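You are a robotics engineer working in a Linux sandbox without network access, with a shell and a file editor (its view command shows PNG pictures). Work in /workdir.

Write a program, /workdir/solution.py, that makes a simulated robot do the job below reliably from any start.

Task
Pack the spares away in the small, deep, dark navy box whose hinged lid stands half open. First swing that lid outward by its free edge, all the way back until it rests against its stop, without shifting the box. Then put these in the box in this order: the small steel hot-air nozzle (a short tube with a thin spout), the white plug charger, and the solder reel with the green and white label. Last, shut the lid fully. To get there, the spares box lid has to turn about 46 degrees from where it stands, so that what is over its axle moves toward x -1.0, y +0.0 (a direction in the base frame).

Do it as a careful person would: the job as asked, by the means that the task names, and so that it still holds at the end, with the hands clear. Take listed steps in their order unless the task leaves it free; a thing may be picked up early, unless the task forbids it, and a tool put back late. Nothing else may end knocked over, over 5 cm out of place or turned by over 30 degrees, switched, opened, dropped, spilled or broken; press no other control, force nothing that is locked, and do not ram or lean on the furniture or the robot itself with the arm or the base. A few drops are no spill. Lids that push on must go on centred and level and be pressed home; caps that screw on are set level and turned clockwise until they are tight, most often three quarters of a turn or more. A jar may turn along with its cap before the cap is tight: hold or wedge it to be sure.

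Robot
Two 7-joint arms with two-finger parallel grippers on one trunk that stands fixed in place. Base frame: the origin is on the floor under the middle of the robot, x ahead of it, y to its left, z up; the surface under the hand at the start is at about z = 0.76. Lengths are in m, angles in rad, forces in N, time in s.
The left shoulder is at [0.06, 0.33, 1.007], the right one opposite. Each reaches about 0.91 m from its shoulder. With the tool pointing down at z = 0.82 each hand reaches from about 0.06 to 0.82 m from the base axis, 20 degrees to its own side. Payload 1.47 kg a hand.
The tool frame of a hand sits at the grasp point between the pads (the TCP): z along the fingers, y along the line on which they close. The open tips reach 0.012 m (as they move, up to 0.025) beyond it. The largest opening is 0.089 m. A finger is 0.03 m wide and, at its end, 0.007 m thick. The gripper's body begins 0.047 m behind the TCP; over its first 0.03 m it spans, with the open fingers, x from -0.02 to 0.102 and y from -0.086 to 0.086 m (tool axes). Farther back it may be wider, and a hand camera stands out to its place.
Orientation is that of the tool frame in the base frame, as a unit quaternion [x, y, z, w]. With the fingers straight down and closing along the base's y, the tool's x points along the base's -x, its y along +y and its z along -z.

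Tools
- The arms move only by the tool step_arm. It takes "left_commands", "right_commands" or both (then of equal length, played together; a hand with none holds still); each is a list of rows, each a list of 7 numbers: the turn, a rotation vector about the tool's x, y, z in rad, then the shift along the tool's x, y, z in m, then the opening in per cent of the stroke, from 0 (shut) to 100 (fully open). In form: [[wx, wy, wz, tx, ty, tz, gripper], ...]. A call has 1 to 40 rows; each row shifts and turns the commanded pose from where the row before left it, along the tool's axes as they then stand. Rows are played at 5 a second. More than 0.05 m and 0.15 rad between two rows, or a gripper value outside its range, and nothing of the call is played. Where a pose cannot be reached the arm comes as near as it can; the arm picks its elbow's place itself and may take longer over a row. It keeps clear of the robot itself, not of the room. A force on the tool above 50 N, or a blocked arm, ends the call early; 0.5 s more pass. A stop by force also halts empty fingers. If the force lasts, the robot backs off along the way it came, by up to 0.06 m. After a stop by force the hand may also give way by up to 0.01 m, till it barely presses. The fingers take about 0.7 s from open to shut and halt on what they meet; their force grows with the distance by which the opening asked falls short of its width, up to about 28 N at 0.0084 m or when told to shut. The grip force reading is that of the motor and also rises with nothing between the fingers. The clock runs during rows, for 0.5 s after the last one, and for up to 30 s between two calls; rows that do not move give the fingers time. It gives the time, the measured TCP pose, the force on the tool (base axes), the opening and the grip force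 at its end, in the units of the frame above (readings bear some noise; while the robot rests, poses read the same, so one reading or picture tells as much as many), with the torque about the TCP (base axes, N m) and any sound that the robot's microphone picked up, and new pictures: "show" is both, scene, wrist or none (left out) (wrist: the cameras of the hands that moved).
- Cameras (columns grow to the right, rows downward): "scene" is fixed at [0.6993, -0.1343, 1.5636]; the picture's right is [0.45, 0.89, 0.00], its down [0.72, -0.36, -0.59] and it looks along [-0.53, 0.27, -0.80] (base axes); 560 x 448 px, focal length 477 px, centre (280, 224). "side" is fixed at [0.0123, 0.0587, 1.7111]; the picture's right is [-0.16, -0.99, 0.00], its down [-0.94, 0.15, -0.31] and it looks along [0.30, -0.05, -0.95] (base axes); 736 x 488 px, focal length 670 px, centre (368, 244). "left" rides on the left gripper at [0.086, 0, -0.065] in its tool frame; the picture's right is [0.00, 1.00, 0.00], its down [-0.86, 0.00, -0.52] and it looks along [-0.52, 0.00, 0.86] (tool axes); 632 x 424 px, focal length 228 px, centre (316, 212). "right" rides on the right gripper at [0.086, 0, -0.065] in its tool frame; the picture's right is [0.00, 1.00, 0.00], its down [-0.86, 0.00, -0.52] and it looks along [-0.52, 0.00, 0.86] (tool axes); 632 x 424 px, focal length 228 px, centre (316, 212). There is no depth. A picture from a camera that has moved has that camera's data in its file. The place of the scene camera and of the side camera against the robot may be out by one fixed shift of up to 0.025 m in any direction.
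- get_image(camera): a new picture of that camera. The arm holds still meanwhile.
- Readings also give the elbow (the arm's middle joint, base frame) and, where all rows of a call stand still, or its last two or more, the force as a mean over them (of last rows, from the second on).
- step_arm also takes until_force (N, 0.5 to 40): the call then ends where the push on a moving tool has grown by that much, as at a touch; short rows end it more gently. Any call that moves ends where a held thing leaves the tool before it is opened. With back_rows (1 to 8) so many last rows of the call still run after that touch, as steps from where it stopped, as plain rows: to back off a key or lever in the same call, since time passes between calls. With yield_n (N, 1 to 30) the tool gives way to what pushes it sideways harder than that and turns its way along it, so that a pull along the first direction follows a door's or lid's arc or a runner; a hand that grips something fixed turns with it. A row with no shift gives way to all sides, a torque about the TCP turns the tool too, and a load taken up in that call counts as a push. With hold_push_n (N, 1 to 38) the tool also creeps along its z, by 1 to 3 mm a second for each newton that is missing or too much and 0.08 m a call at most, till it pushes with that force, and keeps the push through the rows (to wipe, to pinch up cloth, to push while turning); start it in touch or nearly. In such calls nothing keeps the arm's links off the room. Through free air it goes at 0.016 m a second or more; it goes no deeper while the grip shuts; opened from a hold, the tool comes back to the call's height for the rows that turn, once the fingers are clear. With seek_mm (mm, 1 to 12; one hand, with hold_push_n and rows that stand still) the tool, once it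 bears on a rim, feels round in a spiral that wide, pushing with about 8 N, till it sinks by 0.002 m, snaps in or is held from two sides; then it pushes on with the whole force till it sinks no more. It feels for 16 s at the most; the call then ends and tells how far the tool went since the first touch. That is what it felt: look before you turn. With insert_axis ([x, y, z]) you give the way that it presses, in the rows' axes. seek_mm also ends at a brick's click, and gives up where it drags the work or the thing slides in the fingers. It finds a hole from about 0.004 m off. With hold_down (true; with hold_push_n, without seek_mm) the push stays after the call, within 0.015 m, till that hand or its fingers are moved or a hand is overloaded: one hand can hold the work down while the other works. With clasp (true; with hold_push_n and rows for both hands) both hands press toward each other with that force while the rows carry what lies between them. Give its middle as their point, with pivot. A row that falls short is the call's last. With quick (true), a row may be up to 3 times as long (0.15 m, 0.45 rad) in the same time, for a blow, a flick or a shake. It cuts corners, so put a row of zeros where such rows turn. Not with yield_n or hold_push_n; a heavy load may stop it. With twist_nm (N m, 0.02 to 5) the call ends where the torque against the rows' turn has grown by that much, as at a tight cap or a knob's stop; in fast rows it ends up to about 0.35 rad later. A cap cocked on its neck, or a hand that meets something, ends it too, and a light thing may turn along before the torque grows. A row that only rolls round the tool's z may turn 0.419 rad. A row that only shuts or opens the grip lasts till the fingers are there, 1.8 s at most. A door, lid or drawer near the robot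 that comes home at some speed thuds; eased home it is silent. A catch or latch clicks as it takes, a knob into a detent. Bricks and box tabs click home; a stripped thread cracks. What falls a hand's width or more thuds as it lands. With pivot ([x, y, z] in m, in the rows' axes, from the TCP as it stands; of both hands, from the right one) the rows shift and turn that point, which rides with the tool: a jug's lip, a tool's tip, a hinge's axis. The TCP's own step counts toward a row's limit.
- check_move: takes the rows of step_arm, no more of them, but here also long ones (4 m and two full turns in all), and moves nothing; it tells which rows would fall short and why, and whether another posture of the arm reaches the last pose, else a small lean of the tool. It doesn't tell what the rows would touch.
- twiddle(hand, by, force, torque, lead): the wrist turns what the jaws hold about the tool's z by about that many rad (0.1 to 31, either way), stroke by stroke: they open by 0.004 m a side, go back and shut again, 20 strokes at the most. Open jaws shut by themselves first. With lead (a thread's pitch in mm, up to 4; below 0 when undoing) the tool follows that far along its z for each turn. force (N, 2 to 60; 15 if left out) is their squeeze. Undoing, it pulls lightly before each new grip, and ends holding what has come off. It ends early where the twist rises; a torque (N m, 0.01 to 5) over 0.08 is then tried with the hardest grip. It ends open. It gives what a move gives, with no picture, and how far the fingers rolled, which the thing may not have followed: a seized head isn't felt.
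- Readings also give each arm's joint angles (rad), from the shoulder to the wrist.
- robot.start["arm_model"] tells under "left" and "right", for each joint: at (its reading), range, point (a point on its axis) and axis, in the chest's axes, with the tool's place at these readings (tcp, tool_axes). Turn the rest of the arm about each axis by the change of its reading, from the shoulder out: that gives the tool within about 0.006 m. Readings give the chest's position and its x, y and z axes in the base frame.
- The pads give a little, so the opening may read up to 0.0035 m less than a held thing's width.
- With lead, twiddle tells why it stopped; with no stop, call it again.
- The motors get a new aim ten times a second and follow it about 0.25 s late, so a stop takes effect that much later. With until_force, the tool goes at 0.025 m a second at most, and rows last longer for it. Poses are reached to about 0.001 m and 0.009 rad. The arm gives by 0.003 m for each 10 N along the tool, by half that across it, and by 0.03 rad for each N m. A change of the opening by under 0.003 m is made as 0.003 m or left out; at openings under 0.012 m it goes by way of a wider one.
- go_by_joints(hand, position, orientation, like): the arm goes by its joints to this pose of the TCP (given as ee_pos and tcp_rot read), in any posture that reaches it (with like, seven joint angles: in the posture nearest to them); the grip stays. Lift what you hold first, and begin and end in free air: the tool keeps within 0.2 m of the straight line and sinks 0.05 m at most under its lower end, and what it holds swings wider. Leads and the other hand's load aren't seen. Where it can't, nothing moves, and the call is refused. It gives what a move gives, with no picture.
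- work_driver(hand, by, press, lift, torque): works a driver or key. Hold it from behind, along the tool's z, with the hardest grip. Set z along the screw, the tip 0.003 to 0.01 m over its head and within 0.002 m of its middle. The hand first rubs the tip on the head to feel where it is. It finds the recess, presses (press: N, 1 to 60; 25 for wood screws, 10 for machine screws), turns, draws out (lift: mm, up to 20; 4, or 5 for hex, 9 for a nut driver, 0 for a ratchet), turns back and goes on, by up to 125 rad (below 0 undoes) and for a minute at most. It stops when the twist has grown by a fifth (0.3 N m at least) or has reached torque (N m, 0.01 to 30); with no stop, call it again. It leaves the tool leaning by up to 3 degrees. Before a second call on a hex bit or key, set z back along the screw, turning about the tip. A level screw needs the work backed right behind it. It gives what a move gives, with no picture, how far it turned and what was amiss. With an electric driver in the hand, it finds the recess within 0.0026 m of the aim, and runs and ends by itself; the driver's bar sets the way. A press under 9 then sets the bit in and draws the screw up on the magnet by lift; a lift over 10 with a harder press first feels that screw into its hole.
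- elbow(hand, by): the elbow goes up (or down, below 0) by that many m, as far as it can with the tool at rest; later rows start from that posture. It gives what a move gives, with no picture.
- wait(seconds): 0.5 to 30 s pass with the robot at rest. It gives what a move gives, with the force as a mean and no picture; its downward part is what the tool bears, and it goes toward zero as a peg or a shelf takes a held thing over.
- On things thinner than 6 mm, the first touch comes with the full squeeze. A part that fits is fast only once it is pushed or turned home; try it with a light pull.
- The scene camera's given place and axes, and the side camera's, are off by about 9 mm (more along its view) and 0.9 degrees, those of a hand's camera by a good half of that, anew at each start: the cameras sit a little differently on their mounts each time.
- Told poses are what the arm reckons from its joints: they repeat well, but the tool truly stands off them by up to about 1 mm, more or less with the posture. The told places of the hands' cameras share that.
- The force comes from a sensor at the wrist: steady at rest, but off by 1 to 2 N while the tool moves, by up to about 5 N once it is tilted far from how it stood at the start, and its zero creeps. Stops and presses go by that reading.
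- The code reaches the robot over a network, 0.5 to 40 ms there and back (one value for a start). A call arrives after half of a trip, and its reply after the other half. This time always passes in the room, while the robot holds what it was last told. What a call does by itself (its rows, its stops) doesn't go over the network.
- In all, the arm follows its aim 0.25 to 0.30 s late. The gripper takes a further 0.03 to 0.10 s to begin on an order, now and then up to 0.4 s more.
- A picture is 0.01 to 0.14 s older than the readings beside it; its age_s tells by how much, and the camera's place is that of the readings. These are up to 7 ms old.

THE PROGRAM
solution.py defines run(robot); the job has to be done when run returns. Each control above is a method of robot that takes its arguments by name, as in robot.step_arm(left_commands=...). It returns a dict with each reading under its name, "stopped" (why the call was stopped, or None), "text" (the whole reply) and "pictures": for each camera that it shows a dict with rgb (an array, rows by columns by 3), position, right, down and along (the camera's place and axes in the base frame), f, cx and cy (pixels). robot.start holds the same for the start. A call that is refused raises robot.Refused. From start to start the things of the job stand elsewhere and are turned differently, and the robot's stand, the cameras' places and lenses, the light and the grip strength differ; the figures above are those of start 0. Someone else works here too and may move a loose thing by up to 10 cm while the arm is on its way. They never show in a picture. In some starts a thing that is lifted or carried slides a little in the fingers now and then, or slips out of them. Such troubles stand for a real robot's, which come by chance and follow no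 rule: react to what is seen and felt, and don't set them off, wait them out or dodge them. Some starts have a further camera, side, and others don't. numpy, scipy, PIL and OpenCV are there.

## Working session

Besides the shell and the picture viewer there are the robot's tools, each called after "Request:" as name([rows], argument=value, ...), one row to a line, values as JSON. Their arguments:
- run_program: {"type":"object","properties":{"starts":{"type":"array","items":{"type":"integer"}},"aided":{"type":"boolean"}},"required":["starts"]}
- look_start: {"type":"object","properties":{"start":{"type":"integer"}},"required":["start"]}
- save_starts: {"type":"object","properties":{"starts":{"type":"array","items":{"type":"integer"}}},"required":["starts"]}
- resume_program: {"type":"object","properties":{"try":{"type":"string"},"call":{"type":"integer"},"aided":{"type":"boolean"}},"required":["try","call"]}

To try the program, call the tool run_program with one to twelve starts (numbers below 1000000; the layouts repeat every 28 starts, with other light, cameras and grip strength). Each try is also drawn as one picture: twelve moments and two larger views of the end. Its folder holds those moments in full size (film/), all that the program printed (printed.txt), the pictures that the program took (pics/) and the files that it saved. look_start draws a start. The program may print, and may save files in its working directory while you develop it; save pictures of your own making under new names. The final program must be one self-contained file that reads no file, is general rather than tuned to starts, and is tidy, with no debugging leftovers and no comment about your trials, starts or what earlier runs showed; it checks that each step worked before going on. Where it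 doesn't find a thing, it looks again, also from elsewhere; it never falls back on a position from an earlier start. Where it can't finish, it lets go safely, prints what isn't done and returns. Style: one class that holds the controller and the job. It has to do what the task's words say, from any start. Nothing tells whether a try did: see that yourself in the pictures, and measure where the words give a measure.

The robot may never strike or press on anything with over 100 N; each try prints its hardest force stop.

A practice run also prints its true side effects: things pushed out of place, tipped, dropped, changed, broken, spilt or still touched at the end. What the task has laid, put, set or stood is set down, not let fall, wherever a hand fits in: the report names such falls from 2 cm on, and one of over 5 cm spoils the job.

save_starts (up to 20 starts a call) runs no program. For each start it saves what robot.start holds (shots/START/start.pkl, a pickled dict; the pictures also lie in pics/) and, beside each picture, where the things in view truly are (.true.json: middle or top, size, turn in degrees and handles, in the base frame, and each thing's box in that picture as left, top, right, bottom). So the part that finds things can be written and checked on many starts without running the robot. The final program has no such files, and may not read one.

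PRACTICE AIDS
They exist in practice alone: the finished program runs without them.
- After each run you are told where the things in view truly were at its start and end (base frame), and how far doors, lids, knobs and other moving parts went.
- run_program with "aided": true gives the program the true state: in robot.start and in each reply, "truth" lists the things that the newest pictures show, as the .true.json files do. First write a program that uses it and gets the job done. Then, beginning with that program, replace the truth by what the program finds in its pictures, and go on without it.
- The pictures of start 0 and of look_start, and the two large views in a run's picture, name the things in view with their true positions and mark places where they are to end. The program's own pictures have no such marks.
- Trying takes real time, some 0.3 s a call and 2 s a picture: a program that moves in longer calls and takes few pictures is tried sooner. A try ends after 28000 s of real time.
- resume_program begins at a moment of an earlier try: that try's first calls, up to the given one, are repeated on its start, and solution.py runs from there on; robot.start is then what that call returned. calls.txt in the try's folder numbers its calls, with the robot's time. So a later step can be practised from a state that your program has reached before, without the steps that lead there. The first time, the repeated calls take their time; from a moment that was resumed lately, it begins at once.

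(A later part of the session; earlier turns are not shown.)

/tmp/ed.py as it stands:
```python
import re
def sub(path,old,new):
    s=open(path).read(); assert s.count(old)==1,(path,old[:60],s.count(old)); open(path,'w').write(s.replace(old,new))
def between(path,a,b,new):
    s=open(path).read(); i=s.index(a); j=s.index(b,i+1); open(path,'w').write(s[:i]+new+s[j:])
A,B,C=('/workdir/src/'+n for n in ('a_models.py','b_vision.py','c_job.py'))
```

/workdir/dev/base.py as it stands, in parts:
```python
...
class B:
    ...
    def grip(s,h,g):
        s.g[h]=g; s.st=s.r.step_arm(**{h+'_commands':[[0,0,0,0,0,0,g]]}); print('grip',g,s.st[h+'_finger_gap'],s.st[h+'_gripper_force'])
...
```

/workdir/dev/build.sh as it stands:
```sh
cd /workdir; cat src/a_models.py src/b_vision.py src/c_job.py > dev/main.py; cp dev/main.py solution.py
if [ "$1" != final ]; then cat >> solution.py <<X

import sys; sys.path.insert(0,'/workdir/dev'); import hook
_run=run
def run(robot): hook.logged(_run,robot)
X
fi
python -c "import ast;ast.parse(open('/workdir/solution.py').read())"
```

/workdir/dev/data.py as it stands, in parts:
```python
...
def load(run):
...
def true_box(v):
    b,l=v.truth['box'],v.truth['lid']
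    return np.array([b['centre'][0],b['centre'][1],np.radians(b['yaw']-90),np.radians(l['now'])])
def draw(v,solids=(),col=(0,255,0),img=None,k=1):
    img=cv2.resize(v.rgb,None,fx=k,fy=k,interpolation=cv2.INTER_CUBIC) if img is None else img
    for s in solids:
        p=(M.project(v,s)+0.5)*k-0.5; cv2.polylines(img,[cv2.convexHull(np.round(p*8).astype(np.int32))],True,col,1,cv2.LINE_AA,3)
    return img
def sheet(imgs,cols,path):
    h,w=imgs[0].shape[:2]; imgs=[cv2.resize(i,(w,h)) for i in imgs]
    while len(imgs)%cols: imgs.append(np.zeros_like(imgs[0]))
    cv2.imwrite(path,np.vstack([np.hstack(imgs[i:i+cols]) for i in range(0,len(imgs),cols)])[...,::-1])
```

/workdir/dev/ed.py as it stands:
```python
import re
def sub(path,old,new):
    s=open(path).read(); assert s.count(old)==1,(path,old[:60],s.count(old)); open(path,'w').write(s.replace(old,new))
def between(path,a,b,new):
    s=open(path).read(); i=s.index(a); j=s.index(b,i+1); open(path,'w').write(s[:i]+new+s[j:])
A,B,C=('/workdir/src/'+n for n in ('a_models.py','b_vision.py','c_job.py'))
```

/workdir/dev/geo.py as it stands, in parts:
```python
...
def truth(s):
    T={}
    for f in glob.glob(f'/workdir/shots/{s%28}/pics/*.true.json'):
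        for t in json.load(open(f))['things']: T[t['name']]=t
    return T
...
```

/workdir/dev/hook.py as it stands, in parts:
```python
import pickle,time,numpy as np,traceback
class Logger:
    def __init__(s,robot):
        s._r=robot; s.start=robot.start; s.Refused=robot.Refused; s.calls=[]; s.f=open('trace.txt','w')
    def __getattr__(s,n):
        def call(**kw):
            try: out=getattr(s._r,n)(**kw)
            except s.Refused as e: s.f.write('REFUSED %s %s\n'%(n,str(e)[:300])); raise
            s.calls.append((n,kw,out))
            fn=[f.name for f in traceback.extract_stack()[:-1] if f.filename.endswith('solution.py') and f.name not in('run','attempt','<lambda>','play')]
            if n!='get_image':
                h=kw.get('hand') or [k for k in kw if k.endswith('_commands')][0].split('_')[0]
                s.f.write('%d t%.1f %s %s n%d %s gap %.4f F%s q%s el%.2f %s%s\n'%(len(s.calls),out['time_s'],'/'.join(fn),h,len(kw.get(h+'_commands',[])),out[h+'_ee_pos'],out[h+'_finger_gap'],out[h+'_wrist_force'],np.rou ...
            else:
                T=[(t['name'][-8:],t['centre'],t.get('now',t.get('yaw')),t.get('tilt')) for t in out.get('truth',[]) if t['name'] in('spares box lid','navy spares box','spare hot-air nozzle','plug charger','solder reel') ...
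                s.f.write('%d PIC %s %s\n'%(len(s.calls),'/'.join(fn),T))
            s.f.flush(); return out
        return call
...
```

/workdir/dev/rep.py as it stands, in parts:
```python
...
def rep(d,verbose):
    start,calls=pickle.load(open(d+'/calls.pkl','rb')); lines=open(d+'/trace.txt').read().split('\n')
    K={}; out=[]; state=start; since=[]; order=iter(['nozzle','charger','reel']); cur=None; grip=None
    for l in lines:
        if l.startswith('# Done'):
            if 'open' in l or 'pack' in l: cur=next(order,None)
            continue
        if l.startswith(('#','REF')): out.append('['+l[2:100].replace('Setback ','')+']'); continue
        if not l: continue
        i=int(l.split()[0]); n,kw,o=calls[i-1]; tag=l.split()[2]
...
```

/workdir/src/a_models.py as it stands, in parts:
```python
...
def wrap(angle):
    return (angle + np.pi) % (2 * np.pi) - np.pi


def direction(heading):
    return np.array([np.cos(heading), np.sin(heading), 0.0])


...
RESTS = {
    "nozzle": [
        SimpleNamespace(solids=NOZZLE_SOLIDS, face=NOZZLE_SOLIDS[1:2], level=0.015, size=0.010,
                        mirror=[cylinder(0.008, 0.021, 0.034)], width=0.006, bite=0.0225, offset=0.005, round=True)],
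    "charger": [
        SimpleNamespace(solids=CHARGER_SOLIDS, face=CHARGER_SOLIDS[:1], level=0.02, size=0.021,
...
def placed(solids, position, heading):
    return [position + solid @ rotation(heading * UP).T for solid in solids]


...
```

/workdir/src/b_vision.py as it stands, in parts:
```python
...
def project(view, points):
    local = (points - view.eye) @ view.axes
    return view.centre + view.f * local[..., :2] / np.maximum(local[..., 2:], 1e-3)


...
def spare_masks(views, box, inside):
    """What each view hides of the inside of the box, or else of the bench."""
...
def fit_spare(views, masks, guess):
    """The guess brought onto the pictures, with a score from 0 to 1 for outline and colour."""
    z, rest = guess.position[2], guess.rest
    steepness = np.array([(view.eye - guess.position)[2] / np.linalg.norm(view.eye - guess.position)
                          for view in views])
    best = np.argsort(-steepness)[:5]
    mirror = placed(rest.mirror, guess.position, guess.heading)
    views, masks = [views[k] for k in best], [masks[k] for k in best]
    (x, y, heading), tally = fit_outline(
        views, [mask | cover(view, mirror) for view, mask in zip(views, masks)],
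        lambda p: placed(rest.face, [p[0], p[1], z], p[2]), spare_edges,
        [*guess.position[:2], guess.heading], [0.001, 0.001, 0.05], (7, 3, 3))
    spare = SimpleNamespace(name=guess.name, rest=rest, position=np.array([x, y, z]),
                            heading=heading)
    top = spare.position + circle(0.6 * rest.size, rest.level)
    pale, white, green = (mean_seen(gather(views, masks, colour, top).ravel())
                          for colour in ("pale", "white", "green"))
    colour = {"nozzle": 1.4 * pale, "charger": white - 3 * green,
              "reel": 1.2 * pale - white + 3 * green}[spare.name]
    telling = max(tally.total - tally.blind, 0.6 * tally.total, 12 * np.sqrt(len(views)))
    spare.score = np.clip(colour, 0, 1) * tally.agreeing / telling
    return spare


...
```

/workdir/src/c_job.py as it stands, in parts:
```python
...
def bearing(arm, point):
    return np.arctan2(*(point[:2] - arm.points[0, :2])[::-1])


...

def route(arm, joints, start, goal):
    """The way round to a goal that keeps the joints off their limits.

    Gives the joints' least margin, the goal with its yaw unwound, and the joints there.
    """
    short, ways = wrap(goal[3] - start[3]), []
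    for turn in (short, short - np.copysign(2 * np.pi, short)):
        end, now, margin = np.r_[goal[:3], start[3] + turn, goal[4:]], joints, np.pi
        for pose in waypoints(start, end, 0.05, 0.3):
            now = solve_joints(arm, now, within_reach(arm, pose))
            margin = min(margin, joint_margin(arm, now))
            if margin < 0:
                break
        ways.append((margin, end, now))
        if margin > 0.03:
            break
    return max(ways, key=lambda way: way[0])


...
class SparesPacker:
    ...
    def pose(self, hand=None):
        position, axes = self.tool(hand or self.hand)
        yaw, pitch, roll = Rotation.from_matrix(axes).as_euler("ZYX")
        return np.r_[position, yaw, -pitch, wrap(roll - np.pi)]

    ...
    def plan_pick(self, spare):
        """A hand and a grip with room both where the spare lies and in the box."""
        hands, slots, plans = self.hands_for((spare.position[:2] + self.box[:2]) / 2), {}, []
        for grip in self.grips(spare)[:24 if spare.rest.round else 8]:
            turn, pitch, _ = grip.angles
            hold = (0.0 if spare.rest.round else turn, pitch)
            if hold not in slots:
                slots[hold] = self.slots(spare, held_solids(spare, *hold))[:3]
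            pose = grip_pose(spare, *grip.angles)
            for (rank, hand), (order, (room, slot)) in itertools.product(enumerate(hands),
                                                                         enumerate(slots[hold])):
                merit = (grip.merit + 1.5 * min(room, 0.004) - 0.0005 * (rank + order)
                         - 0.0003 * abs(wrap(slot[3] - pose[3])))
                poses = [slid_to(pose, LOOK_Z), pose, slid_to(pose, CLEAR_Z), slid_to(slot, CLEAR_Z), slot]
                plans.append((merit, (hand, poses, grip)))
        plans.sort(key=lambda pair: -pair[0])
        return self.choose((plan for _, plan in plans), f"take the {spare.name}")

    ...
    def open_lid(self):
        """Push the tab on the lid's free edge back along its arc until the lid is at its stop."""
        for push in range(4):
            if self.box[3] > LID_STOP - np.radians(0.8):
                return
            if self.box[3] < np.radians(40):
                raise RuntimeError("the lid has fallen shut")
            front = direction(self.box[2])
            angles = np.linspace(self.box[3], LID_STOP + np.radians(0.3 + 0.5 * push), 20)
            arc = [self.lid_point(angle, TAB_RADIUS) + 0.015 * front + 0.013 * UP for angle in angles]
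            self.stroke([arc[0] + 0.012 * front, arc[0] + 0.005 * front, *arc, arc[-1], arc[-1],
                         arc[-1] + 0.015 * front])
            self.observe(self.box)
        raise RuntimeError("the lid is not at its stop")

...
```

```bash
cd /workdir; cat > /tmp/e.py <<'X'
import sys; sys.path.insert(0,'/workdir/dev')
from ed import *
sub(B,'''                            heading=heading)
    top''','''                            heading=guess.heading if rest.round else heading)
    top''')
sub(C,'LID_STOP - np.radians(0.8)','LID_STOP - np.radians(1.5)')
sub(C,'LID_STOP + np.radians(0.3 + 0.5 * push)','LID_STOP + np.radians(0.3)')
sub(C,'for push in range(4):','for _ in range(3):')
sub(C,'''                merit = (grip.merit + 1.5 * min(room, 0.004) - 0.0005 * (rank + order)
                         - 0.0003 * abs(wrap(slot[3] - pose[3])))
''','''                merit = (grip.merit + 1.5 * min(room, 0.004) - 0.0005 * (rank + order)
                         - 0.0003 * wrist_turn(self.arms[hand], pose, slot))
''')
sub(C,'''def route(''','''def wrist_turn(arm, start, goal):
    return abs(wrap(goal[3] - bearing(arm, goal)) - wrap(start[3] - bearing(arm, start)))


def route(''')
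s=open('/workdir/dev/hook.py').read()
s=s.replace("s.calls.append((n,kw,out))","s.calls.append((n,kw,out)); out['snap']=snap()")
s=s.replace("class Logger:","""import sys,copy
def snap():
    f=sys._getframe()
    while f:
        p=f.f_locals.get('self')
        if type(p).__name__=='SparesPacker':
            return dict(box=copy.deepcopy(p.box),spares={k:(v.position.copy(),v.heading,getattr(v,'score',0)) for k,v in p.spares.items()},packed=copy.deepcopy(p.packed),held=p.held and copy.deepcopy(p.held.solids),mounts=p.mounts)
        f=f.f_back
class Logger:""")
open('/workdir/dev/hook.py','w').write(s)
X
python /tmp/e.py; sh dev/build.sh
```

```text
(no output)
```

Request:
run_program(starts=[1,3,4,5,6,7,8,9,10,11,12,14], aided=true)

```text
start 1: the program ran to its end; ended at 209 s after 118 calls; force stops 0; side effects: none; picture: runs/012_start1/film.png
truly, at the start (base frame, m): spares box lid middle [0.371, 0.04, 0.877], turned to 53.8 degrees (shut 0.0, open 100.0); spare hot-air nozzle middle [0.431, 0.119, 0.777], turned 12.0 degrees; navy spares box middle [0.376, 0.018, 0.797], turned 12.0 degrees; plug charger middle [0.358, 0.126, 0.772], turned -141.0 degrees; solder reel middle [0.342, -0.085, 0.772], turned -112.0 degrees; soldering station plug middle [0.64, -0.242, 0.91], turned 0.0 degrees; orange keypad flex middle [0.636, 0.158, 0.753], turned 162.0 degrees; opened phone housing middle [0.64, 0.18, 0.753], turned 170.0 degrees; soldering station cord middle [0.621, -0.279, 0.795]
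truly, at the end (base frame, m): spares box lid middle [0.378, 0.016, 0.838], turned to -0.0 degrees (shut 0.0, open 100.0); spare hot-air nozzle middle [0.353, -0.019, 0.781], turned -149.0 degrees; navy spares box middle [0.378, 0.017, 0.797], turned 12.0 degrees; plug charger middle [0.378, 0.025, 0.776], turned 103.0 degrees; solder reel middle [0.378, 0.012, 0.8], turned -94.0 degrees
truly, parts that move: spares box lid turns from 0 (shut) to 100 (open) degrees: 53.8 at the start, -0 to 100 on the way, -0 at the end; tool case lid turns from 0 (shut) to 105 (open) degrees: -0 at the start, -0 to -0 on the way, -0 at the end; iron power switch turns from -12 (shut) to 12 (open) degrees: -12 at the start, -12 to -12 on the way, -12 at the end

start 3: the program ran to its end; ended at 225 s after 118 calls; force stops 0; side effects: none; picture: runs/012_start3/film.png
truly, at the start (base frame, m): spares box lid middle [0.481, -0.033, 0.877], turned to 53.8 degrees (shut 0.0, open 100.0); spare hot-air nozzle middle [0.58, -0.002, 0.777], turned -79.0 degrees; navy spares box middle [0.459, -0.039, 0.797], turned -74.0 degrees; plug charger middle [0.42, 0.067, 0.772], turned -180.0 degrees; solder reel middle [0.348, -0.168, 0.772], turned -166.0 degrees; soldering station plug middle [0.64, -0.292, 0.91], turned 0.0 degrees; soldering station cord middle [0.621, -0.329, 0.795]
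truly, at the end (base frame, m): spares box lid middle [0.463, -0.035, 0.838], turned to -0.0 degrees (shut 0.0, open 100.0); spare hot-air nozzle middle [0.423, -0.02, 0.781], turned 101.0 degrees; navy spares box middle [0.463, -0.035, 0.797], turned -74.0 degrees; plug charger middle [0.473, -0.039, 0.776], turned -24.0 degrees; solder reel middle [0.465, -0.036, 0.8], turned -164.0 degrees; soldering station middle [0.616, -0.455, 0.802], turned 90.0 degrees
truly, parts that move: spares box lid turns from 0 (shut) to 100 (open) degrees: 53.8 at the start, -0 to 100 on the way, -0 at the end; tool case lid turns from 0 (shut) to 105 (open) degrees: -0 at the start, -0 to -0 on the way, -0 at the end; iron power switch turns from -12 (shut) to 12 (open) degrees: -12 at the start, -12 to -12 on the way, -12 at the end; side cutters arm turns from 0 (shut) to 26 (open) degrees: -0 at the start, -0 to -0 on the way, -0 at the end

start 4: the program ran to its end; ended at 210 s after 119 calls; force stops 0; side effects: none; picture: runs/012_start4/film.png
truly, at the start (base frame, m): spares box lid middle [0.503, 0.142, 0.877], turned to 53.8 degrees (shut 0.0, open 100.0); spare hot-air nozzle middle [0.351, 0.245, 0.777], turned 138.0 degrees; navy spares box middle [0.525, 0.135, 0.797], turned 72.0 degrees; plug charger middle [0.424, 0.192, 0.772], turned 80.0 degrees; solder reel middle [0.384, -0.08, 0.772], turned 92.0 degrees; soldering station cord middle [0.621, -0.279, 0.795]; orange keypad flex middle [0.636, 0.158, 0.753], turned 162.0 degrees
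truly, at the end (base frame, m): spares box lid middle [0.527, 0.134, 0.838], turned to -0.0 degrees (shut 0.0, open 100.0); spare hot-air nozzle middle [0.554, 0.165, 0.781], turned 136.0 degrees; navy spares box middle [0.527, 0.134, 0.797], turned 72.0 degrees; plug charger middle [0.516, 0.127, 0.776], turned -158.0 degrees; solder reel middle [0.526, 0.133, 0.8], turned 120.0 degrees
truly, parts that move: spares box lid turns from 0 (shut) to 100 (open) degrees: 53.8 at the start, -0 to 100 on the way, -0 at the end; tool case lid turns from 0 (shut) to 105 (open) degrees: -0 at the start, -0 to -0 on the way, -0 at the end; iron power switch turns from -12 (shut) to 12 (open) degrees: -12 at the start, -12 to -12 on the way, -12 at the end

start 5: the program ran to its end; ended at 206 s after 115 calls; force stops 0; side effects: none; picture: runs/012_start5/film.png
truly, at the start (base frame, m): spares box lid middle [0.347, -0.02, 0.877], turned to 53.8 degrees (shut 0.0, open 100.0); spare hot-air nozzle middle [0.447, 0.081, 0.777], turned -115.0 degrees; navy spares box middle [0.339, 0.001, 0.797], turned -160.0 degrees; plug charger middle [0.328, 0.217, 0.772], turned 134.0 degrees; solder reel middle [0.501, -0.104, 0.772], turned 76.0 degrees; soldering station plug middle [0.59, -0.242, 0.91], turned 0.0 degrees; soldering station cord middle [0.571, -0.279, 0.795]; soldering station middle [0.566, -0.405, 0.802], turned 90.0 degrees
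truly, at the end (base frame, m): spares box lid middle [0.339, 0.002, 0.838], turned to -0.0 degrees (shut 0.0, open 100.0); spare hot-air nozzle middle [0.299, 0.004, 0.781], turned -110.0 degrees; navy spares box middle [0.34, 0.001, 0.797], turned -160.0 degrees; plug charger middle [0.35, -0.004, 0.776], turned -30.0 degrees; solder reel middle [0.341, 0.002, 0.8], turned 110.0 degrees; soldering station middle [0.566, -0.405, 0.802], turned 90.0 degrees; soldering station plug middle [0.59, -0.242, 0.91], turned 0.0 degrees; soldering station cord middle [0.571, -0.279, 0.795]
truly, parts that move: spares box lid turns from 0 (shut) to 100 (open) degrees: 53.8 at the start, -0 to 100 on the way, -0 at the end; tool case lid turns from 0 (shut) to 105 (open) degrees: -0 at the start, -0 to -0 on the way, -0 at the end; iron power switch turns from -12 (shut) to 12 (open) degrees: -12 at the start, -12 to -12 on the way, -12 at the end

start 6: the program ran to its end; ended at 202 s after 117 calls; force stops 0; side effects: none; picture: runs/012_start6/film.png
truly, at the start (base frame, m): spares box lid middle [0.384, -0.086, 0.877], turned to 53.8 degrees (shut 0.0, open 100.0); spare hot-air nozzle middle [0.28, 0.175, 0.777], turned 45.0 degrees; navy spares box middle [0.406, -0.083, 0.797], turned 98.0 degrees; plug charger middle [0.502, 0.167, 0.772], turned 157.0 degrees; solder reel middle [0.293, -0.015, 0.772], turned 142.0 degrees; soldering station plug middle [0.59, -0.242, 0.91], turned 0.0 degrees; soldering station cord middle [0.571, -0.279, 0.795]; orange keypad flex middle [0.586, 0.159, 0.753], turned 162.0 degrees; opened phone housing middle [0.59, 0.18, 0.753], turned 170.0 degrees; soldering station middle [0.566, -0.405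, 0.802], turned 90.0 degrees
truly, at the end (base frame, m): spares box lid middle [0.409, -0.081, 0.838], turned to -0.0 degrees (shut 0.0, open 100.0); spare hot-air nozzle middle [0.431, -0.116, 0.781], turned 8.0 degrees; navy spares box middle [0.408, -0.081, 0.797], turned 98.0 degrees; plug charger middle [0.4, -0.075, 0.776], turned 149.0 degrees; solder reel middle [0.408, -0.08, 0.8], turned 93.0 degrees; soldering station middle [0.566, -0.405, 0.802], turned 90.0 degrees; soldering station plug middle [0.59, -0.242, 0.91], turned 0.0 degrees; soldering station cord middle [0.571, -0.279, 0.795]
truly, parts that move: spares box lid turns from 0 (shut) to 100 (open) degrees: 53.8 at the start, -0 to 100 on the way, -0 at the end; tool case lid turns from 0 (shut) to 105 (open) degrees: -0 at the start, -0 to -0 on the way, -0 at the end; iron power switch turns from -12 (shut) to 12 (open) degrees: -12 at the start, -12 to -12 on the way, -12 at the end; side cutters arm turns from 0 (shut) to 26 (open) degrees: -0 at the start, -0 to -0 on the way, -0 at the end

start 7: the program ran to its end; ended at 200 s after 114 calls; force stops 0; side effects: none; picture: runs/012_start7/film.png
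truly, at the start (base frame, m): spares box lid middle [0.387, 0.048, 0.877], turned to 53.8 degrees (shut 0.0, open 100.0); spare hot-air nozzle middle [0.402, 0.222, 0.777], turned 21.0 degrees; navy spares box middle [0.37, 0.033, 0.797], turned -48.0 degrees; plug charger middle [0.501, -0.049, 0.772], turned 69.0 degrees; solder reel middle [0.263, -0.121, 0.772], turned -60.0 degrees; soldering station plug middle [0.59, -0.242, 0.91], turned 0.0 degrees; opened phone housing middle [0.59, 0.18, 0.753], turned 170.0 degrees; orange keypad flex middle [0.586, 0.158, 0.753], turned 162.0 degrees; soldering station cord middle [0.571, -0.279, 0.795]
truly, at the end (base frame, m): spares box lid middle [0.371, 0.033, 0.838], turned to -0.0 degrees (shut 0.0, open 100.0); spare hot-air nozzle middle [0.384, -0.007, 0.781], turned -12.0 degrees; navy spares box middle [0.371, 0.033, 0.797], turned -48.0 degrees; plug charger middle [0.372, 0.044, 0.776], turned 82.0 degrees; solder reel middle [0.371, 0.035, 0.8], turned -37.0 degrees; soldering station middle [0.566, -0.405, 0.802], turned 90.0 degrees; soldering station plug middle [0.59, -0.242, 0.91], turned 0.0 degrees; brass wool tip cleaner middle [0.55, -0.505, 0.778], turned 90.0 degrees; soldering station cord middle [0.571, -0.279, 0.795]
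truly, parts that move: spares box lid turns from 0 (shut) to 100 (open) degrees: 53.8 at the start, -0 to 99.9 on the way, -0 at the end; tool case lid turns from 0 (shut) to 105 (open) degrees: -0 at the start, -0 to -0 on the way, -0 at the end; iron power switch turns from -12 (shut) to 12 (open) degrees: -12 at the start, -12 to -12 on the way, -12 at the end; iron temperature knob turns from 0 (shut) to 270 (open) degrees: 0 at the start, 0 to 0 on the way, 0 at the end

start 8: the program ran to its end; ended at 242 s after 134 calls; force stops 0; side effects: none; picture: runs/012_start8/film.png
truly, at the start (base frame, m): spares box lid middle [0.372, 0.015, 0.877], turned to 53.8 degrees (shut 0.0, open 100.0); spare hot-air nozzle middle [0.393, 0.134, 0.777], turned 32.0 degrees; navy spares box middle [0.356, -0.001, 0.797], turned -44.0 degrees; plug charger middle [0.496, 0.125, 0.772], turned -156.0 degrees; solder reel middle [0.433, -0.213, 0.772], turned -101.0 degrees; soldering station plug middle [0.59, -0.292, 0.91], turned 0.0 degrees; soldering station cord middle [0.571, -0.329, 0.795]; orange keypad flex middle [0.586, 0.108, 0.753], turned 162.0 degrees; opened phone housing middle [0.59, 0.13, 0.753], turned 170.0 degrees
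truly, at the end (base frame, m): spares box lid middle [0.356, -0.001, 0.838], turned to -0.0 degrees (shut 0.0, open 100.0); spare hot-air nozzle middle [0.372, -0.038, 0.781], turned 153.0 degrees; navy spares box middle [0.357, -0.001, 0.797], turned -44.0 degrees; plug charger middle [0.357, 0.01, 0.776], turned 86.0 degrees; solder reel middle [0.357, 0.003, 0.8], turned -71.0 degrees; soldering station plug middle [0.59, -0.292, 0.91], turned 0.0 degrees; soldering station middle [0.566, -0.455, 0.802], turned 90.0 degrees; brass wool tip cleaner middle [0.55, -0.555, 0.778], turned 90.0 degrees; iron power switch middle [0.625, -0.419, 0.812], turned to -12.0 degrees (shut -12.0, open 12.0); soldering station cord middle [0.571, -0.329, 0.795]; iron temperature knob middle [0.628, -0.479, 0.792], turned to 0.0 degrees (shut 0.0, open 270.0)
truly, parts that move: spares box lid turns from 0 (shut) to 100 (open) degrees: 53.8 at the start, -0 to 99.9 on the way, -0 at the end; iron power switch turns from -12 (shut) to 12 (open) degrees: -12 at the start, -12 to -12 on the way, -12 at the end; iron temperature knob turns from 0 (shut) to 270 (open) degrees: 0 at the start, 0 to 0 on the way, 0 at the end; tool case lid turns from 0 (shut) to 105 (open) degrees: -0 at the start, -0 to -0 on the way, -0 at the end; side cutters arm turns from 0 (shut) to 26 (open) degrees: -0 at the start, -0 to -0 on the way, -0 at the end
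Setback (pack the charger): the box seemed to have moved

start 9: the program ran to its end; ended at 182 s after 117 calls; force stops 0; side effects: none; picture: runs/012_start9/film.png
truly, at the start (base frame, m): spares box lid middle [0.4, -0.04, 0.877], turned to 53.8 degrees (shut 0.0, open 100.0); spare hot-air nozzle middle [0.251, -0.073, 0.777], turned -165.0 degrees; navy spares box middle [0.398, -0.018, 0.797], turned -174.0 degrees; plug charger middle [0.287, 0.208, 0.772], turned 140.0 degrees; solder reel middle [0.459, -0.115, 0.772], turned 9.0 degrees; soldering station plug middle [0.54, -0.242, 0.91], turned 0.0 degrees; soldering station cord middle [0.521, -0.279, 0.795]; soldering station middle [0.516, -0.405, 0.802], turned 90.0 degrees; iron power switch middle [0.576, -0.369, 0.812], turned to -12.0 degrees (shut -12.0, open 12.0); orange keypad flex middle [0.536, 0.159, 0.753], turned 162.0 degrees; opened phone housing middle [0.54, 0.18, 0.753], turned 170.0 degrees
truly, at the end (base frame, m): spares box lid middle [0.405, -0.08, 0.884], turned to 100.0 degrees (shut 0.0, open 100.0); spare hot-air nozzle middle [0.251, -0.073, 0.777], turned -165.0 degrees; navy spares box middle [0.398, -0.019, 0.797], turned -174.0 degrees; plug charger middle [0.287, 0.208, 0.772], turned 140.0 degrees; solder reel middle [0.459, -0.115, 0.772], turned 9.0 degrees; soldering station middle [0.516, -0.405, 0.802], turned 90.0 degrees; soldering station plug middle [0.54, -0.242, 0.91], turned 0.0 degrees; brass wool tip cleaner middle [0.5, -0.505, 0.778], turned 90.0 degrees; iron power switch middle [0.576, -0.369, 0.812], turned to -12.0 degrees (shut -12.0, open 12.0); iron temperature knob middle [0.578, -0.429, 0.792], turned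 to 0.0 degrees (shut 0.0, open 270.0); soldering station cord middle [0.521, -0.279, 0.795]; plywood offcut middle [0.591, -0.548, 0.763], turned 100.0 degrees; soldering iron cord middle [0.567, -0.629, 0.769]
truly, parts that move: spares box lid turns from 0 (shut) to 100 (open) degrees: 53.8 at the start, 53.8 to 100 on the way, 100 at the end; iron power switch turns from -12 (shut) to 12 (open) degrees: -12 at the start, -12 to -12 on the way, -12 at the end; iron temperature knob turns from 0 (shut) to 270 (open) degrees: 0 at the start, 0 to 0 on the way, 0 at the end; tool case lid turns from 0 (shut) to 105 (open) degrees: -0 at the start, -0 to -0 on the way, -0 at the end; side cutters arm turns from 0 (shut) to 26 (open) degrees: -0 at the start, -0 to -0 on the way, -0 at the end
Setback (pack the nozzle): the nozzle was not where it had been seen
NOT DONE: pack the nozzle, pack the charger, pack the reel, shut the lid

start 10: the program ran to its end; ended at 232 s after 140 calls; force stops 0; side effects: none; picture: runs/012_start10/film.png
truly, at the start (base frame, m): spares box lid middle [0.376, -0.051, 0.877], turned to 53.8 degrees (shut 0.0, open 100.0); spare hot-air nozzle middle [0.242, 0.233, 0.777], turned 8.0 degrees; navy spares box middle [0.381, -0.029, 0.797], turned 167.0 degrees; plug charger middle [0.508, 0.211, 0.772], turned -48.0 degrees; solder reel middle [0.373, -0.181, 0.772], turned 170.0 degrees; soldering station plug middle [0.59, -0.242, 0.91], turned 0.0 degrees; soldering station cord middle [0.571, -0.279, 0.795]; soldering station middle [0.566, -0.405, 0.802], turned 90.0 degrees; orange keypad flex middle [0.586, 0.159, 0.753], turned 162.0 degrees; iron power switch middle [0.626, -0.369, 0.812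], turned to -12.0 degrees (shut -12.0, open 12.0); opened phone housing middle [0.59, 0.18, 0.753], turned 170.0 degrees
truly, at the end (base frame, m): spares box lid middle [0.367, -0.09, 0.884], turned to 100.0 degrees (shut 0.0, open 100.0); spare hot-air nozzle middle [0.421, -0.021, 0.781], turned -19.0 degrees; navy spares box middle [0.381, -0.03, 0.797], turned 167.0 degrees; plug charger middle [0.508, 0.211, 0.772], turned -48.0 degrees; solder reel middle [0.373, -0.181, 0.772], turned 170.0 degrees; soldering station middle [0.566, -0.405, 0.802], turned 90.0 degrees; soldering station plug middle [0.59, -0.242, 0.91], turned 0.0 degrees; iron power switch middle [0.626, -0.369, 0.812], turned to -12.0 degrees (shut -12.0, open 12.0); soldering station cord middle [0.571, -0.279, 0.795]
truly, parts that move: spares box lid turns from 0 (shut) to 100 (open) degrees: 53.8 at the start, 53.8 to 100 on the way, 100 at the end; iron power switch turns from -12 (shut) to 12 (open) degrees: -12 at the start, -12 to -12 on the way, -12 at the end; tool case lid turns from 0 (shut) to 105 (open) degrees: -0 at the start, -0 to -0 on the way, -0 at the end
Setback (pack the charger): the charger was not where it had been seen
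NOT DONE: pack the charger, pack the reel, shut the lid

start 11: the program ran to its end; ended at 187 s after 113 calls; force stops 0; side effects: none; picture: runs/012_start11/film.png
truly, at the start (base frame, m): spares box lid middle [0.275, -0.083, 0.877], turned to 53.8 degrees (shut 0.0, open 100.0); spare hot-air nozzle middle [0.472, 0.158, 0.777], turned 28.0 degrees; navy spares box middle [0.296, -0.074, 0.797], turned 113.0 degrees; plug charger middle [0.316, 0.06, 0.772], turned 172.0 degrees; solder reel middle [0.414, -0.157, 0.772], turned 104.0 degrees; soldering station plug middle [0.59, -0.292, 0.91], turned 0.0 degrees; soldering station cord middle [0.571, -0.329, 0.795]; soldering station middle [0.566, -0.455, 0.802], turned 90.0 degrees; black hard rubber block middle [0.69, -0.376, 0.764], turned 102.0 degrees
truly, at the end (base frame, m): spares box lid middle [0.296, -0.074, 0.838], turned to -0.0 degrees (shut 0.0, open 100.0); spare hot-air nozzle middle [0.324, -0.101, 0.781], turned 21.0 degrees; navy spares box middle [0.296, -0.074, 0.797], turned 113.0 degrees; plug charger middle [0.284, -0.07, 0.776], turned 163.0 degrees; solder reel middle [0.294, -0.071, 0.8], turned 126.0 degrees; soldering station middle [0.566, -0.455, 0.802], turned 90.0 degrees; brass wool tip cleaner middle [0.55, -0.555, 0.778], turned 90.0 degrees; soldering station cord middle [0.571, -0.329, 0.795]
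truly, parts that move: spares box lid turns from 0 (shut) to 100 (open) degrees: 53.8 at the start, -0 to 100 on the way, -0 at the end; tool case lid turns from 0 (shut) to 105 (open) degrees: -0 at the start, -0 to -0 on the way, -0 at the end; iron power switch turns from -12 (shut) to 12 (open) degrees: -12 at the start, -12 to -12 on the way, -12 at the end

start 12: the program ran to its end; ended at 206 s after 116 calls; force stops 0; side effects: none; picture: runs/012_start12/film.png
truly, at the start (base frame, m): spares box lid middle [0.499, 0.07, 0.877], turned to 53.8 degrees (shut 0.0, open 100.0); spare hot-air nozzle middle [0.293, 0.044, 0.777], turned 140.0 degrees; navy spares box middle [0.477, 0.065, 0.797], turned -77.0 degrees; plug charger middle [0.31, 0.162, 0.772], turned 125.0 degrees; solder reel middle [0.258, -0.083, 0.772], turned -79.0 degrees; soldering station plug middle [0.59, -0.242, 0.91], turned 0.0 degrees; opened phone housing middle [0.59, 0.18, 0.753], turned 170.0 degrees; orange keypad flex middle [0.586, 0.158, 0.753], turned 162.0 degrees; soldering station cord middle [0.571, -0.279, 0.795]
truly, at the end (base frame, m): spares box lid middle [0.478, 0.064, 0.838], turned to -0.0 degrees (shut 0.0, open 100.0); spare hot-air nozzle middle [0.47, 0.021, 0.781], turned -27.0 degrees; navy spares box middle [0.479, 0.064, 0.797], turned -77.0 degrees; plug charger middle [0.474, 0.065, 0.776], turned 153.0 degrees; solder reel middle [0.481, 0.06, 0.8], turned -51.0 degrees; soldering station middle [0.566, -0.405, 0.802], turned 90.0 degrees; brass wool tip cleaner middle [0.55, -0.505, 0.778], turned 90.0 degrees; soldering station cord middle [0.571, -0.279, 0.795]
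truly, parts that move: spares box lid turns from 0 (shut) to 100 (open) degrees: 53.8 at the start, -0 to 100 on the way, -0 at the end; tool case lid turns from 0 (shut) to 105 (open) degrees: -0 at the start, -0 to -0 on the way, -0 at the end; iron power switch turns from -12 (shut) to 12 (open) degrees: -12 at the start, -12 to -12 on the way, -12 at the end; iron temperature knob turns from 0 (shut) to 270 (open) degrees: 0 at the start, 0 to 0 on the way, 0 at the end

start 14: the program ran to its end; ended at 201 s after 113 calls; force stops 0; side effects: none; picture: runs/012_start14/film.png
truly, at the start (base frame, m): spares box lid middle [0.466, -0.089, 0.877], turned to 53.8 degrees (shut 0.0, open 100.0); spare hot-air nozzle middle [0.383, 0.148, 0.777], turned -113.0 degrees; navy spares box middle [0.462, -0.067, 0.797], turned -170.0 degrees; plug charger middle [0.558, 0.083, 0.772], turned -81.0 degrees; solder reel middle [0.402, -0.172, 0.772], turned -120.0 degrees; soldering station plug middle [0.64, -0.292, 0.91], turned 0.0 degrees
truly, at the end (base frame, m): spares box lid middle [0.463, -0.066, 0.838], turned to -0.0 degrees (shut 0.0, open 100.0); spare hot-air nozzle middle [0.498, -0.045, 0.781], turned -136.0 degrees; navy spares box middle [0.463, -0.067, 0.797], turned -170.0 degrees; plug charger middle [0.46, -0.073, 0.776], turned -120.0 degrees; solder reel middle [0.463, -0.069, 0.8], turned 10.0 degrees; soldering station middle [0.616, -0.455, 0.802], turned 90.0 degrees
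truly, parts that move: spares box lid turns from 0 (shut) to 100 (open) degrees: 53.8 at the start, -0 to 100 on the way, -0 at the end; tool case lid turns from 0 (shut) to 105 (open) degrees: -0 at the start, -0 to -0 on the way, -0 at the end; iron power switch turns from -12 (shut) to 12 (open) degrees: -12 at the start, -12 to -12 on the way, -12 at the end
```

```bash
cd /workdir
python dev/rep.py -v 012 | sed -e 's/\(\[[^]]*seen\] \)\1*/\1/g' | cut -c1-330
cat > /tmp/a.py <<'X'
import sys,glob; sys.path.insert(0,'/workdir/dev')
from data import *
def true_spare(v,n):
    t=v.truth[n]; h=np.radians(t['yaw']); c=np.array([*t['centre'][:2],.76])-(n=='charger')*.009*M.direction(h)
    return M.SimpleNamespace(name=n,rest=M.RESTS[n][0],position=c,heading=h)
ims=[];R={}
for d in sorted(glob.glob('/workdir/runs/012*')):
    V=load(d); s,calls=pickle.load(open(d+'/calls.pkl','rb')); seen=set()
    for v in V:
        if not v.tag.endswith('pick/look'): continue
        sn=calls[v.n-1][2]['snap']; n=[k for k in M.RESTS if k not in sn['packed']][0]; key=(n,v.tcp[2]>0.9)
        if key in seen: continue
        seen.add(key); t=true_spare(v,n); g=true_spare(v,n); g.position,g.heading,_=sn['spares'][n]
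        f=M.fit_spare([v],M.spare_masks([v],sn['box'],False),g)
        e=1e3*np.linalg.norm(f.position-t.position); R.setdefault(key,[]).append((f.score,e,1e3*np.linalg.norm(g.position-t.position)))
        if f.score<0.55 or e>2.5:
            p=M.project(v,t.position+[0,0,.012]).astype(int); im=draw(v,M.placed(f.rest.face,f.position,f.heading),(255,0,0),k=2); r=50
            im=np.pad(im,((200,200),(200,200),(0,0)))[2*p[1]+200-2*r:2*p[1]+200+2*r,2*p[0]+200-2*r:2*p[0]+200+2*r].copy(); cv2.putText(im,'%s %.2f %.1f'%(d[-2:],f.score,e),(3,14),0,.5,(255,255,0)); ims.append(im)
for k,L in R.items(): L=np.array(L); print(k,'score',np.sort(L[:,0]).round(2)[:4],'err',np.sort(L[:,1]).round(1)[[len(L)//2,-2,-1]],'prior err',np.sort(L[:,2]).round(1)[[len(L)//2,-1]])
sheet(ims[:15],5,'/tmp/o.png')
X
python /tmp/a.py
```

```text
012_start1 nozzle tilt 30@38 n[8,1,29] rel49.1 nozzle tilt 0@45 charger tilt 20@60 c[-10,1,25] rel40.0 charger tilt 0@67 r[-2,0,16] rel52.5 F10:4.8 F3:5.2 F20:1.3* F3:0.9
012_start3 nozzle tilt 10@37 n[4,-1,30] rel48.6 nozzle tilt 0@44 BOX2@44set_down charger tilt 16@59 c[-13,-1,23] rel39.9 charger tilt 0@67 r[-5,1,17] rel52.4 F10:4.6 F3:5.0 F20:0.9* F3:0.8
012_start4 n[4,0,30] rel46.9 charger tilt 16@60 c[-13,0,23] rel39.1 charger tilt 0@68 r[-3,0,16] rel52.0 F10:4.3 F3:5.0 F20:0.9* F3:1.0
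012_start5 n[4,0,30] rel47.2 c[-13,0,24] rel35.9 r[-3,0,15] rel51.5 F10:1.5* F3:1.1
012_start6 n[6,0,30] rel48.1 c[-12,0,24] rel35.6 reel tilt 10@81 r[-2,0,16] rel55.1 reel tilt 0@88 F10:4.8 F3:5.0 F20:0.9* F3:0.9
012_start7 BOX1@23open_lid+stroke n[5,0,30] rel46.8 c[-12,0,24] rel36.8 r[-3,0,18] rel53.4 F10:2.8* F3:1.0
012_start8 BOX1@23open_lid+stroke n[3,0,30] rel46.5 [(pack the charger): the box seemed to have moved] c[-13,0,22] rel34.7 r[-6,1,16] rel52.1 F10:1.2* F3:1.2
012_start9 [(pack the nozzle): the nozzle was not where it had been seen] [NOT DONE: pack the nozzle,pack the charger,pack the reel,shut the lid]
012_start10 n[4,0,31] rel47.5 [(pack the charger): the charger was not where it had been seen] [NOT DONE: pack the charger,pack the reel,shut the lid]
012_start11 n[3,0,31] rel47.4 charger tilt 8@59 c[-12,0,23] rel37.2 charger tilt 0@66 r[-4,0,17] rel52.9 F10:3.3* F3:0.9
012_start12 n[5,1,31] rel47.1 c[4,-1,23] rel35.0 r[-3,0,18] rel53.2 F10:2.9* F3:1.1
012_start14 n[5,1,29] rel46.4 c[-10,2,24] rel35.4 reel tilt 10@81 r[-5,1,16] rel55.5 reel tilt 0@88 F10:1.0* F3:1.2
('nozzle', np.True_) score [0.5  0.75 0.83 0.83] err [1.  1.6 2.2] prior err [1.2 2.4]
('nozzle', np.False_) score [0.39 0.55 0.58 0.75] err [1.  1.6 1.7] prior err [1.2 2.4]
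('charger', np.True_) score [0.61 0.68 0.72 0.74] err [1.5 2.6 3.3] prior err [0.8 1.4]
('charger', np.False_) score [0.36 0.45 0.57 0.6 ] err [1.8 4.7 6.7] prior err [0.8 1.4]
('reel', np.True_) score [0.86 0.92 0.97 1.  ] err [0.8 1.7 2.2] prior err [1.1 2.7]
('reel', np.False_) score [0.66 0.67 0.68 0.71] err [1.1 2.4 2.6] prior err [1.1 2.7]
```

View /tmp/o.png

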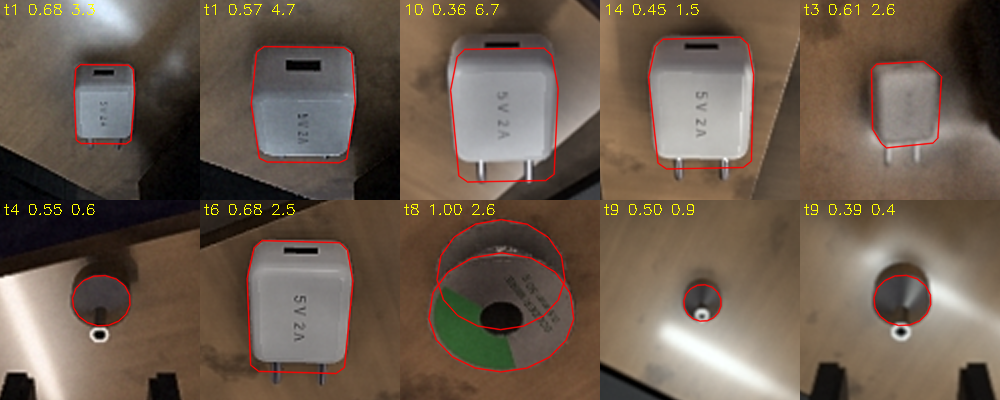

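```bash
cd /workdir; cat > /tmp/a.py <<'X'
import sys,glob,pickle,numpy as np
NM={'spare hot-air nozzle':'nozzle','plug charger':'charger','solder reel':'reel','navy spares box':'box','spares box lid':'lid'}
E=[]
for d in sorted(glob.glob('/workdir/runs/%s*'%sys.argv[1]),key=lambda d:int(d.split('start')[1])):
    s,calls=pickle.load(open(d+'/calls.pkl','rb')); tags={int(l.split()[0]):l.split()[2] for l in open(d+'/trace.txt') if l[0].isdigit()}
    last=None;o=[];ph='';lastest=None;K={}
    for i,(n,kw,r) in enumerate(calls,1):
        t=tags[i]
        if n!='get_image':
            if 'observe' not in t and 'fly' not in t and 'jaws' not in t: ph=t.split('/')[-2] if '/' in t else ph; ph=t.split('/')[0][:4] if ph=='stroke' else ph
            b=r['snap']['box']
            if b is not None and (lastest is None or np.any(b!=lastest)) and 'box' in K:
                tb=np.array([*K['box']['centre'][:2],np.radians(K['box']['yaw']-90),np.radians(K['lid']['now'])]); e=b-tb; f=np.array([np.cos(tb[2]),np.sin(tb[2])])
                E.append((1e3*e[:2]@f,1e3*(e[1]*f[0]-e[0]*f[1]),np.degrees((e[2]+np.pi)%(2*np.pi)-np.pi),np.degrees(e[3]),np.degrees(tb[3])))
            lastest=b; continue
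        for x in r.get('truth',[]):
            if x['name'] in NM: K[NM[x['name']]]=x
        if 'box' in K:
            c=np.array(K['box']['centre'][:2])
            if last is not None and np.any(c!=last):
                f=np.array([np.cos(np.radians(K['box']['yaw']-90)),np.sin(np.radians(K['box']['yaw']-90))]); dd=1e3*(c-last); o.append('%s@%d(%.0f,%.0f)'%(ph,i,dd@f,dd[1]*f[0]-dd[0]*f[1]))
            last=c
    print(d[-7:],' '.join(o))
E=np.array(E); np.set_printoptions(precision=2,suppress=True)
for lo,hi in ((50,60),(95,101),(-1,10)):
    m=E[(E[:,4]>lo)&(E[:,4]<hi)][:,:4]; print(lo,len(m),'mean',m.mean(0),'sd',m.std(0),'max',np.abs(m).max(0))
X
cp /tmp/a.py dev/boxerr.py; python dev/boxerr.py 012
```

```text
_start1 open_lid@22(-1,0)
_start3 open_lid@22(-1,0) rise@44(-1,-2)
_start4 open_lid@23(-1,-0)
_start5 open_lid@22(-1,0)
_start6 
_start7 open_lid@23(-1,-0)
_start8 open_lid@23(-1,0)
_start9 open_lid@22(-1,0)
start10 open_lid@22(-1,-0)
start11 open_lid@22(-1,0) rise@88(1,-0) shut_lid@100(-1,0)
start12 open_lid@23(-1,0)
start14 
50 12 mean [ 0.3   0.12 -0.08 -0.  ] sd [0.51 0.52 0.33 0.12] max [0.99 0.95 0.6  0.17]
95 44 mean [ 0.39  0.14 -0.09 -0.14] sd [0.7  0.46 0.31 0.33] max [1.96 1.45 0.59 1.02]
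-1 10 mean [ 0.05  0.24 -0.05 -0.13] sd [0.79 0.49 0.33 0.6 ] max [1.98 1.1  0.58 1.42]
```

```bash
cd /workdir; cat >> dev/data.py <<'X'
def true_spare(v,n):
    t=v.truth[n]; h=np.radians(t['yaw']); c=np.array([*t['centre'][:2],.76])-(n=='charger')*.009*M.direction(h)
    return M.SimpleNamespace(name=n,rest=M.RESTS[n][0],position=c,heading=h)
def groups(V):
    out=[];i=0
    while i<len(V):
        k=6 if V[i].tag.endswith('survey/look') else 3 if V[i].tag.endswith('observe/look') else 1
        out.append(V[i:i+k]); i+=k
    return out
X
cat > /tmp/a.py <<'X'
import sys,glob; sys.path.insert(0,'/workdir/dev')
from data import *
R={}
for d in sorted(glob.glob('/workdir/runs/012*')):
    V=load(d); seen=set(); G=groups(V)
    for j,g in enumerate(G):
        if len(g)==1: continue
        v=g[0]
        for n in M.RESTS:
            if n not in v.truth: continue
            t=true_spare(g[-1],n); tb=true_box(g[-1])
            if np.linalg.norm(t.position[:2]-tb[:2])<0.06: continue
            dist=np.linalg.norm(t.position[:2]-g[1].tcp[:2])
            kind='survey' if len(g)==6 else 'over' if dist<0.03 else 'near' if dist<0.2 else None
            if not kind or (n,kind) in seen: continue
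            seen.add((n,kind)); f=M.fit_spare(g,M.spare_masks(g,tb,False),t)
            R.setdefault((n,kind),[]).append((f.score,1e3*np.linalg.norm(f.position-t.position)))
            if kind=='near' and f.score>.65:
                gg=G[0]+g; f=M.fit_spare(gg,M.spare_masks(G[0],true_box(V[0]),False)+M.spare_masks(g,tb,False),t); R.setdefault((n,'both'),[]).append((f.score,1e3*np.linalg.norm(f.position-t.position)))
for k,L in sorted(R.items()): L=np.array(L); print(k,'score',np.sort(L[:,0]).round(2)[:4],'err',np.sort(L[:,1]).round(1))
X
python /tmp/a.py
```

```text
('charger', 'both') score [0.85 0.85 0.86 0.86] err [0.3 0.3 0.4 0.7 0.8 0.8 1. ]
('charger', 'near') score [0.62 0.71 0.76 0.82] err [0.3 0.4 0.5 0.8 1.3 1.3 1.5 2. ]
('charger', 'over') score [0.89 0.94] err [0.7 0.9]
('charger', 'survey') score [0.76 0.79 0.81 0.83] err [0.4 0.6 0.6 0.7 0.7 0.7 0.8 0.8 1.  1.1 1.3 1.4]
('nozzle', 'both') score [0.78 0.8  0.83 0.87] err [0.3 0.5 0.9 0.9 1.3 1.4]
('nozzle', 'near') score [0.43 0.72 0.77 0.82] err [0.8 1.  1.4 1.5 2.2 2.2 2.3]
('nozzle', 'over') score [0.91] err [0.4]
('nozzle', 'survey') score [0.79 0.8  0.81 0.83] err [0.2 0.5 0.5 0.6 0.8 0.9 0.9 1.  1.1 1.2 1.4 1.4]
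('reel', 'both') score [0.82 0.84 0.85 0.88] err [0.4 0.5 0.6 0.7 1.  1.3 1.3 1.3 2.2]
('reel', 'near') score [0.77 0.8  0.82 0.82] err [0.6 0.6 0.7 1.2 1.4 1.6 1.7 1.8 3. ]
('reel', 'survey') score [0.92 0.94 0.95 0.96] err [0.2 0.3 0.4 0.6 0.6 0.8 0.9 0.9 1.1 1.2 1.6 2. ]
```

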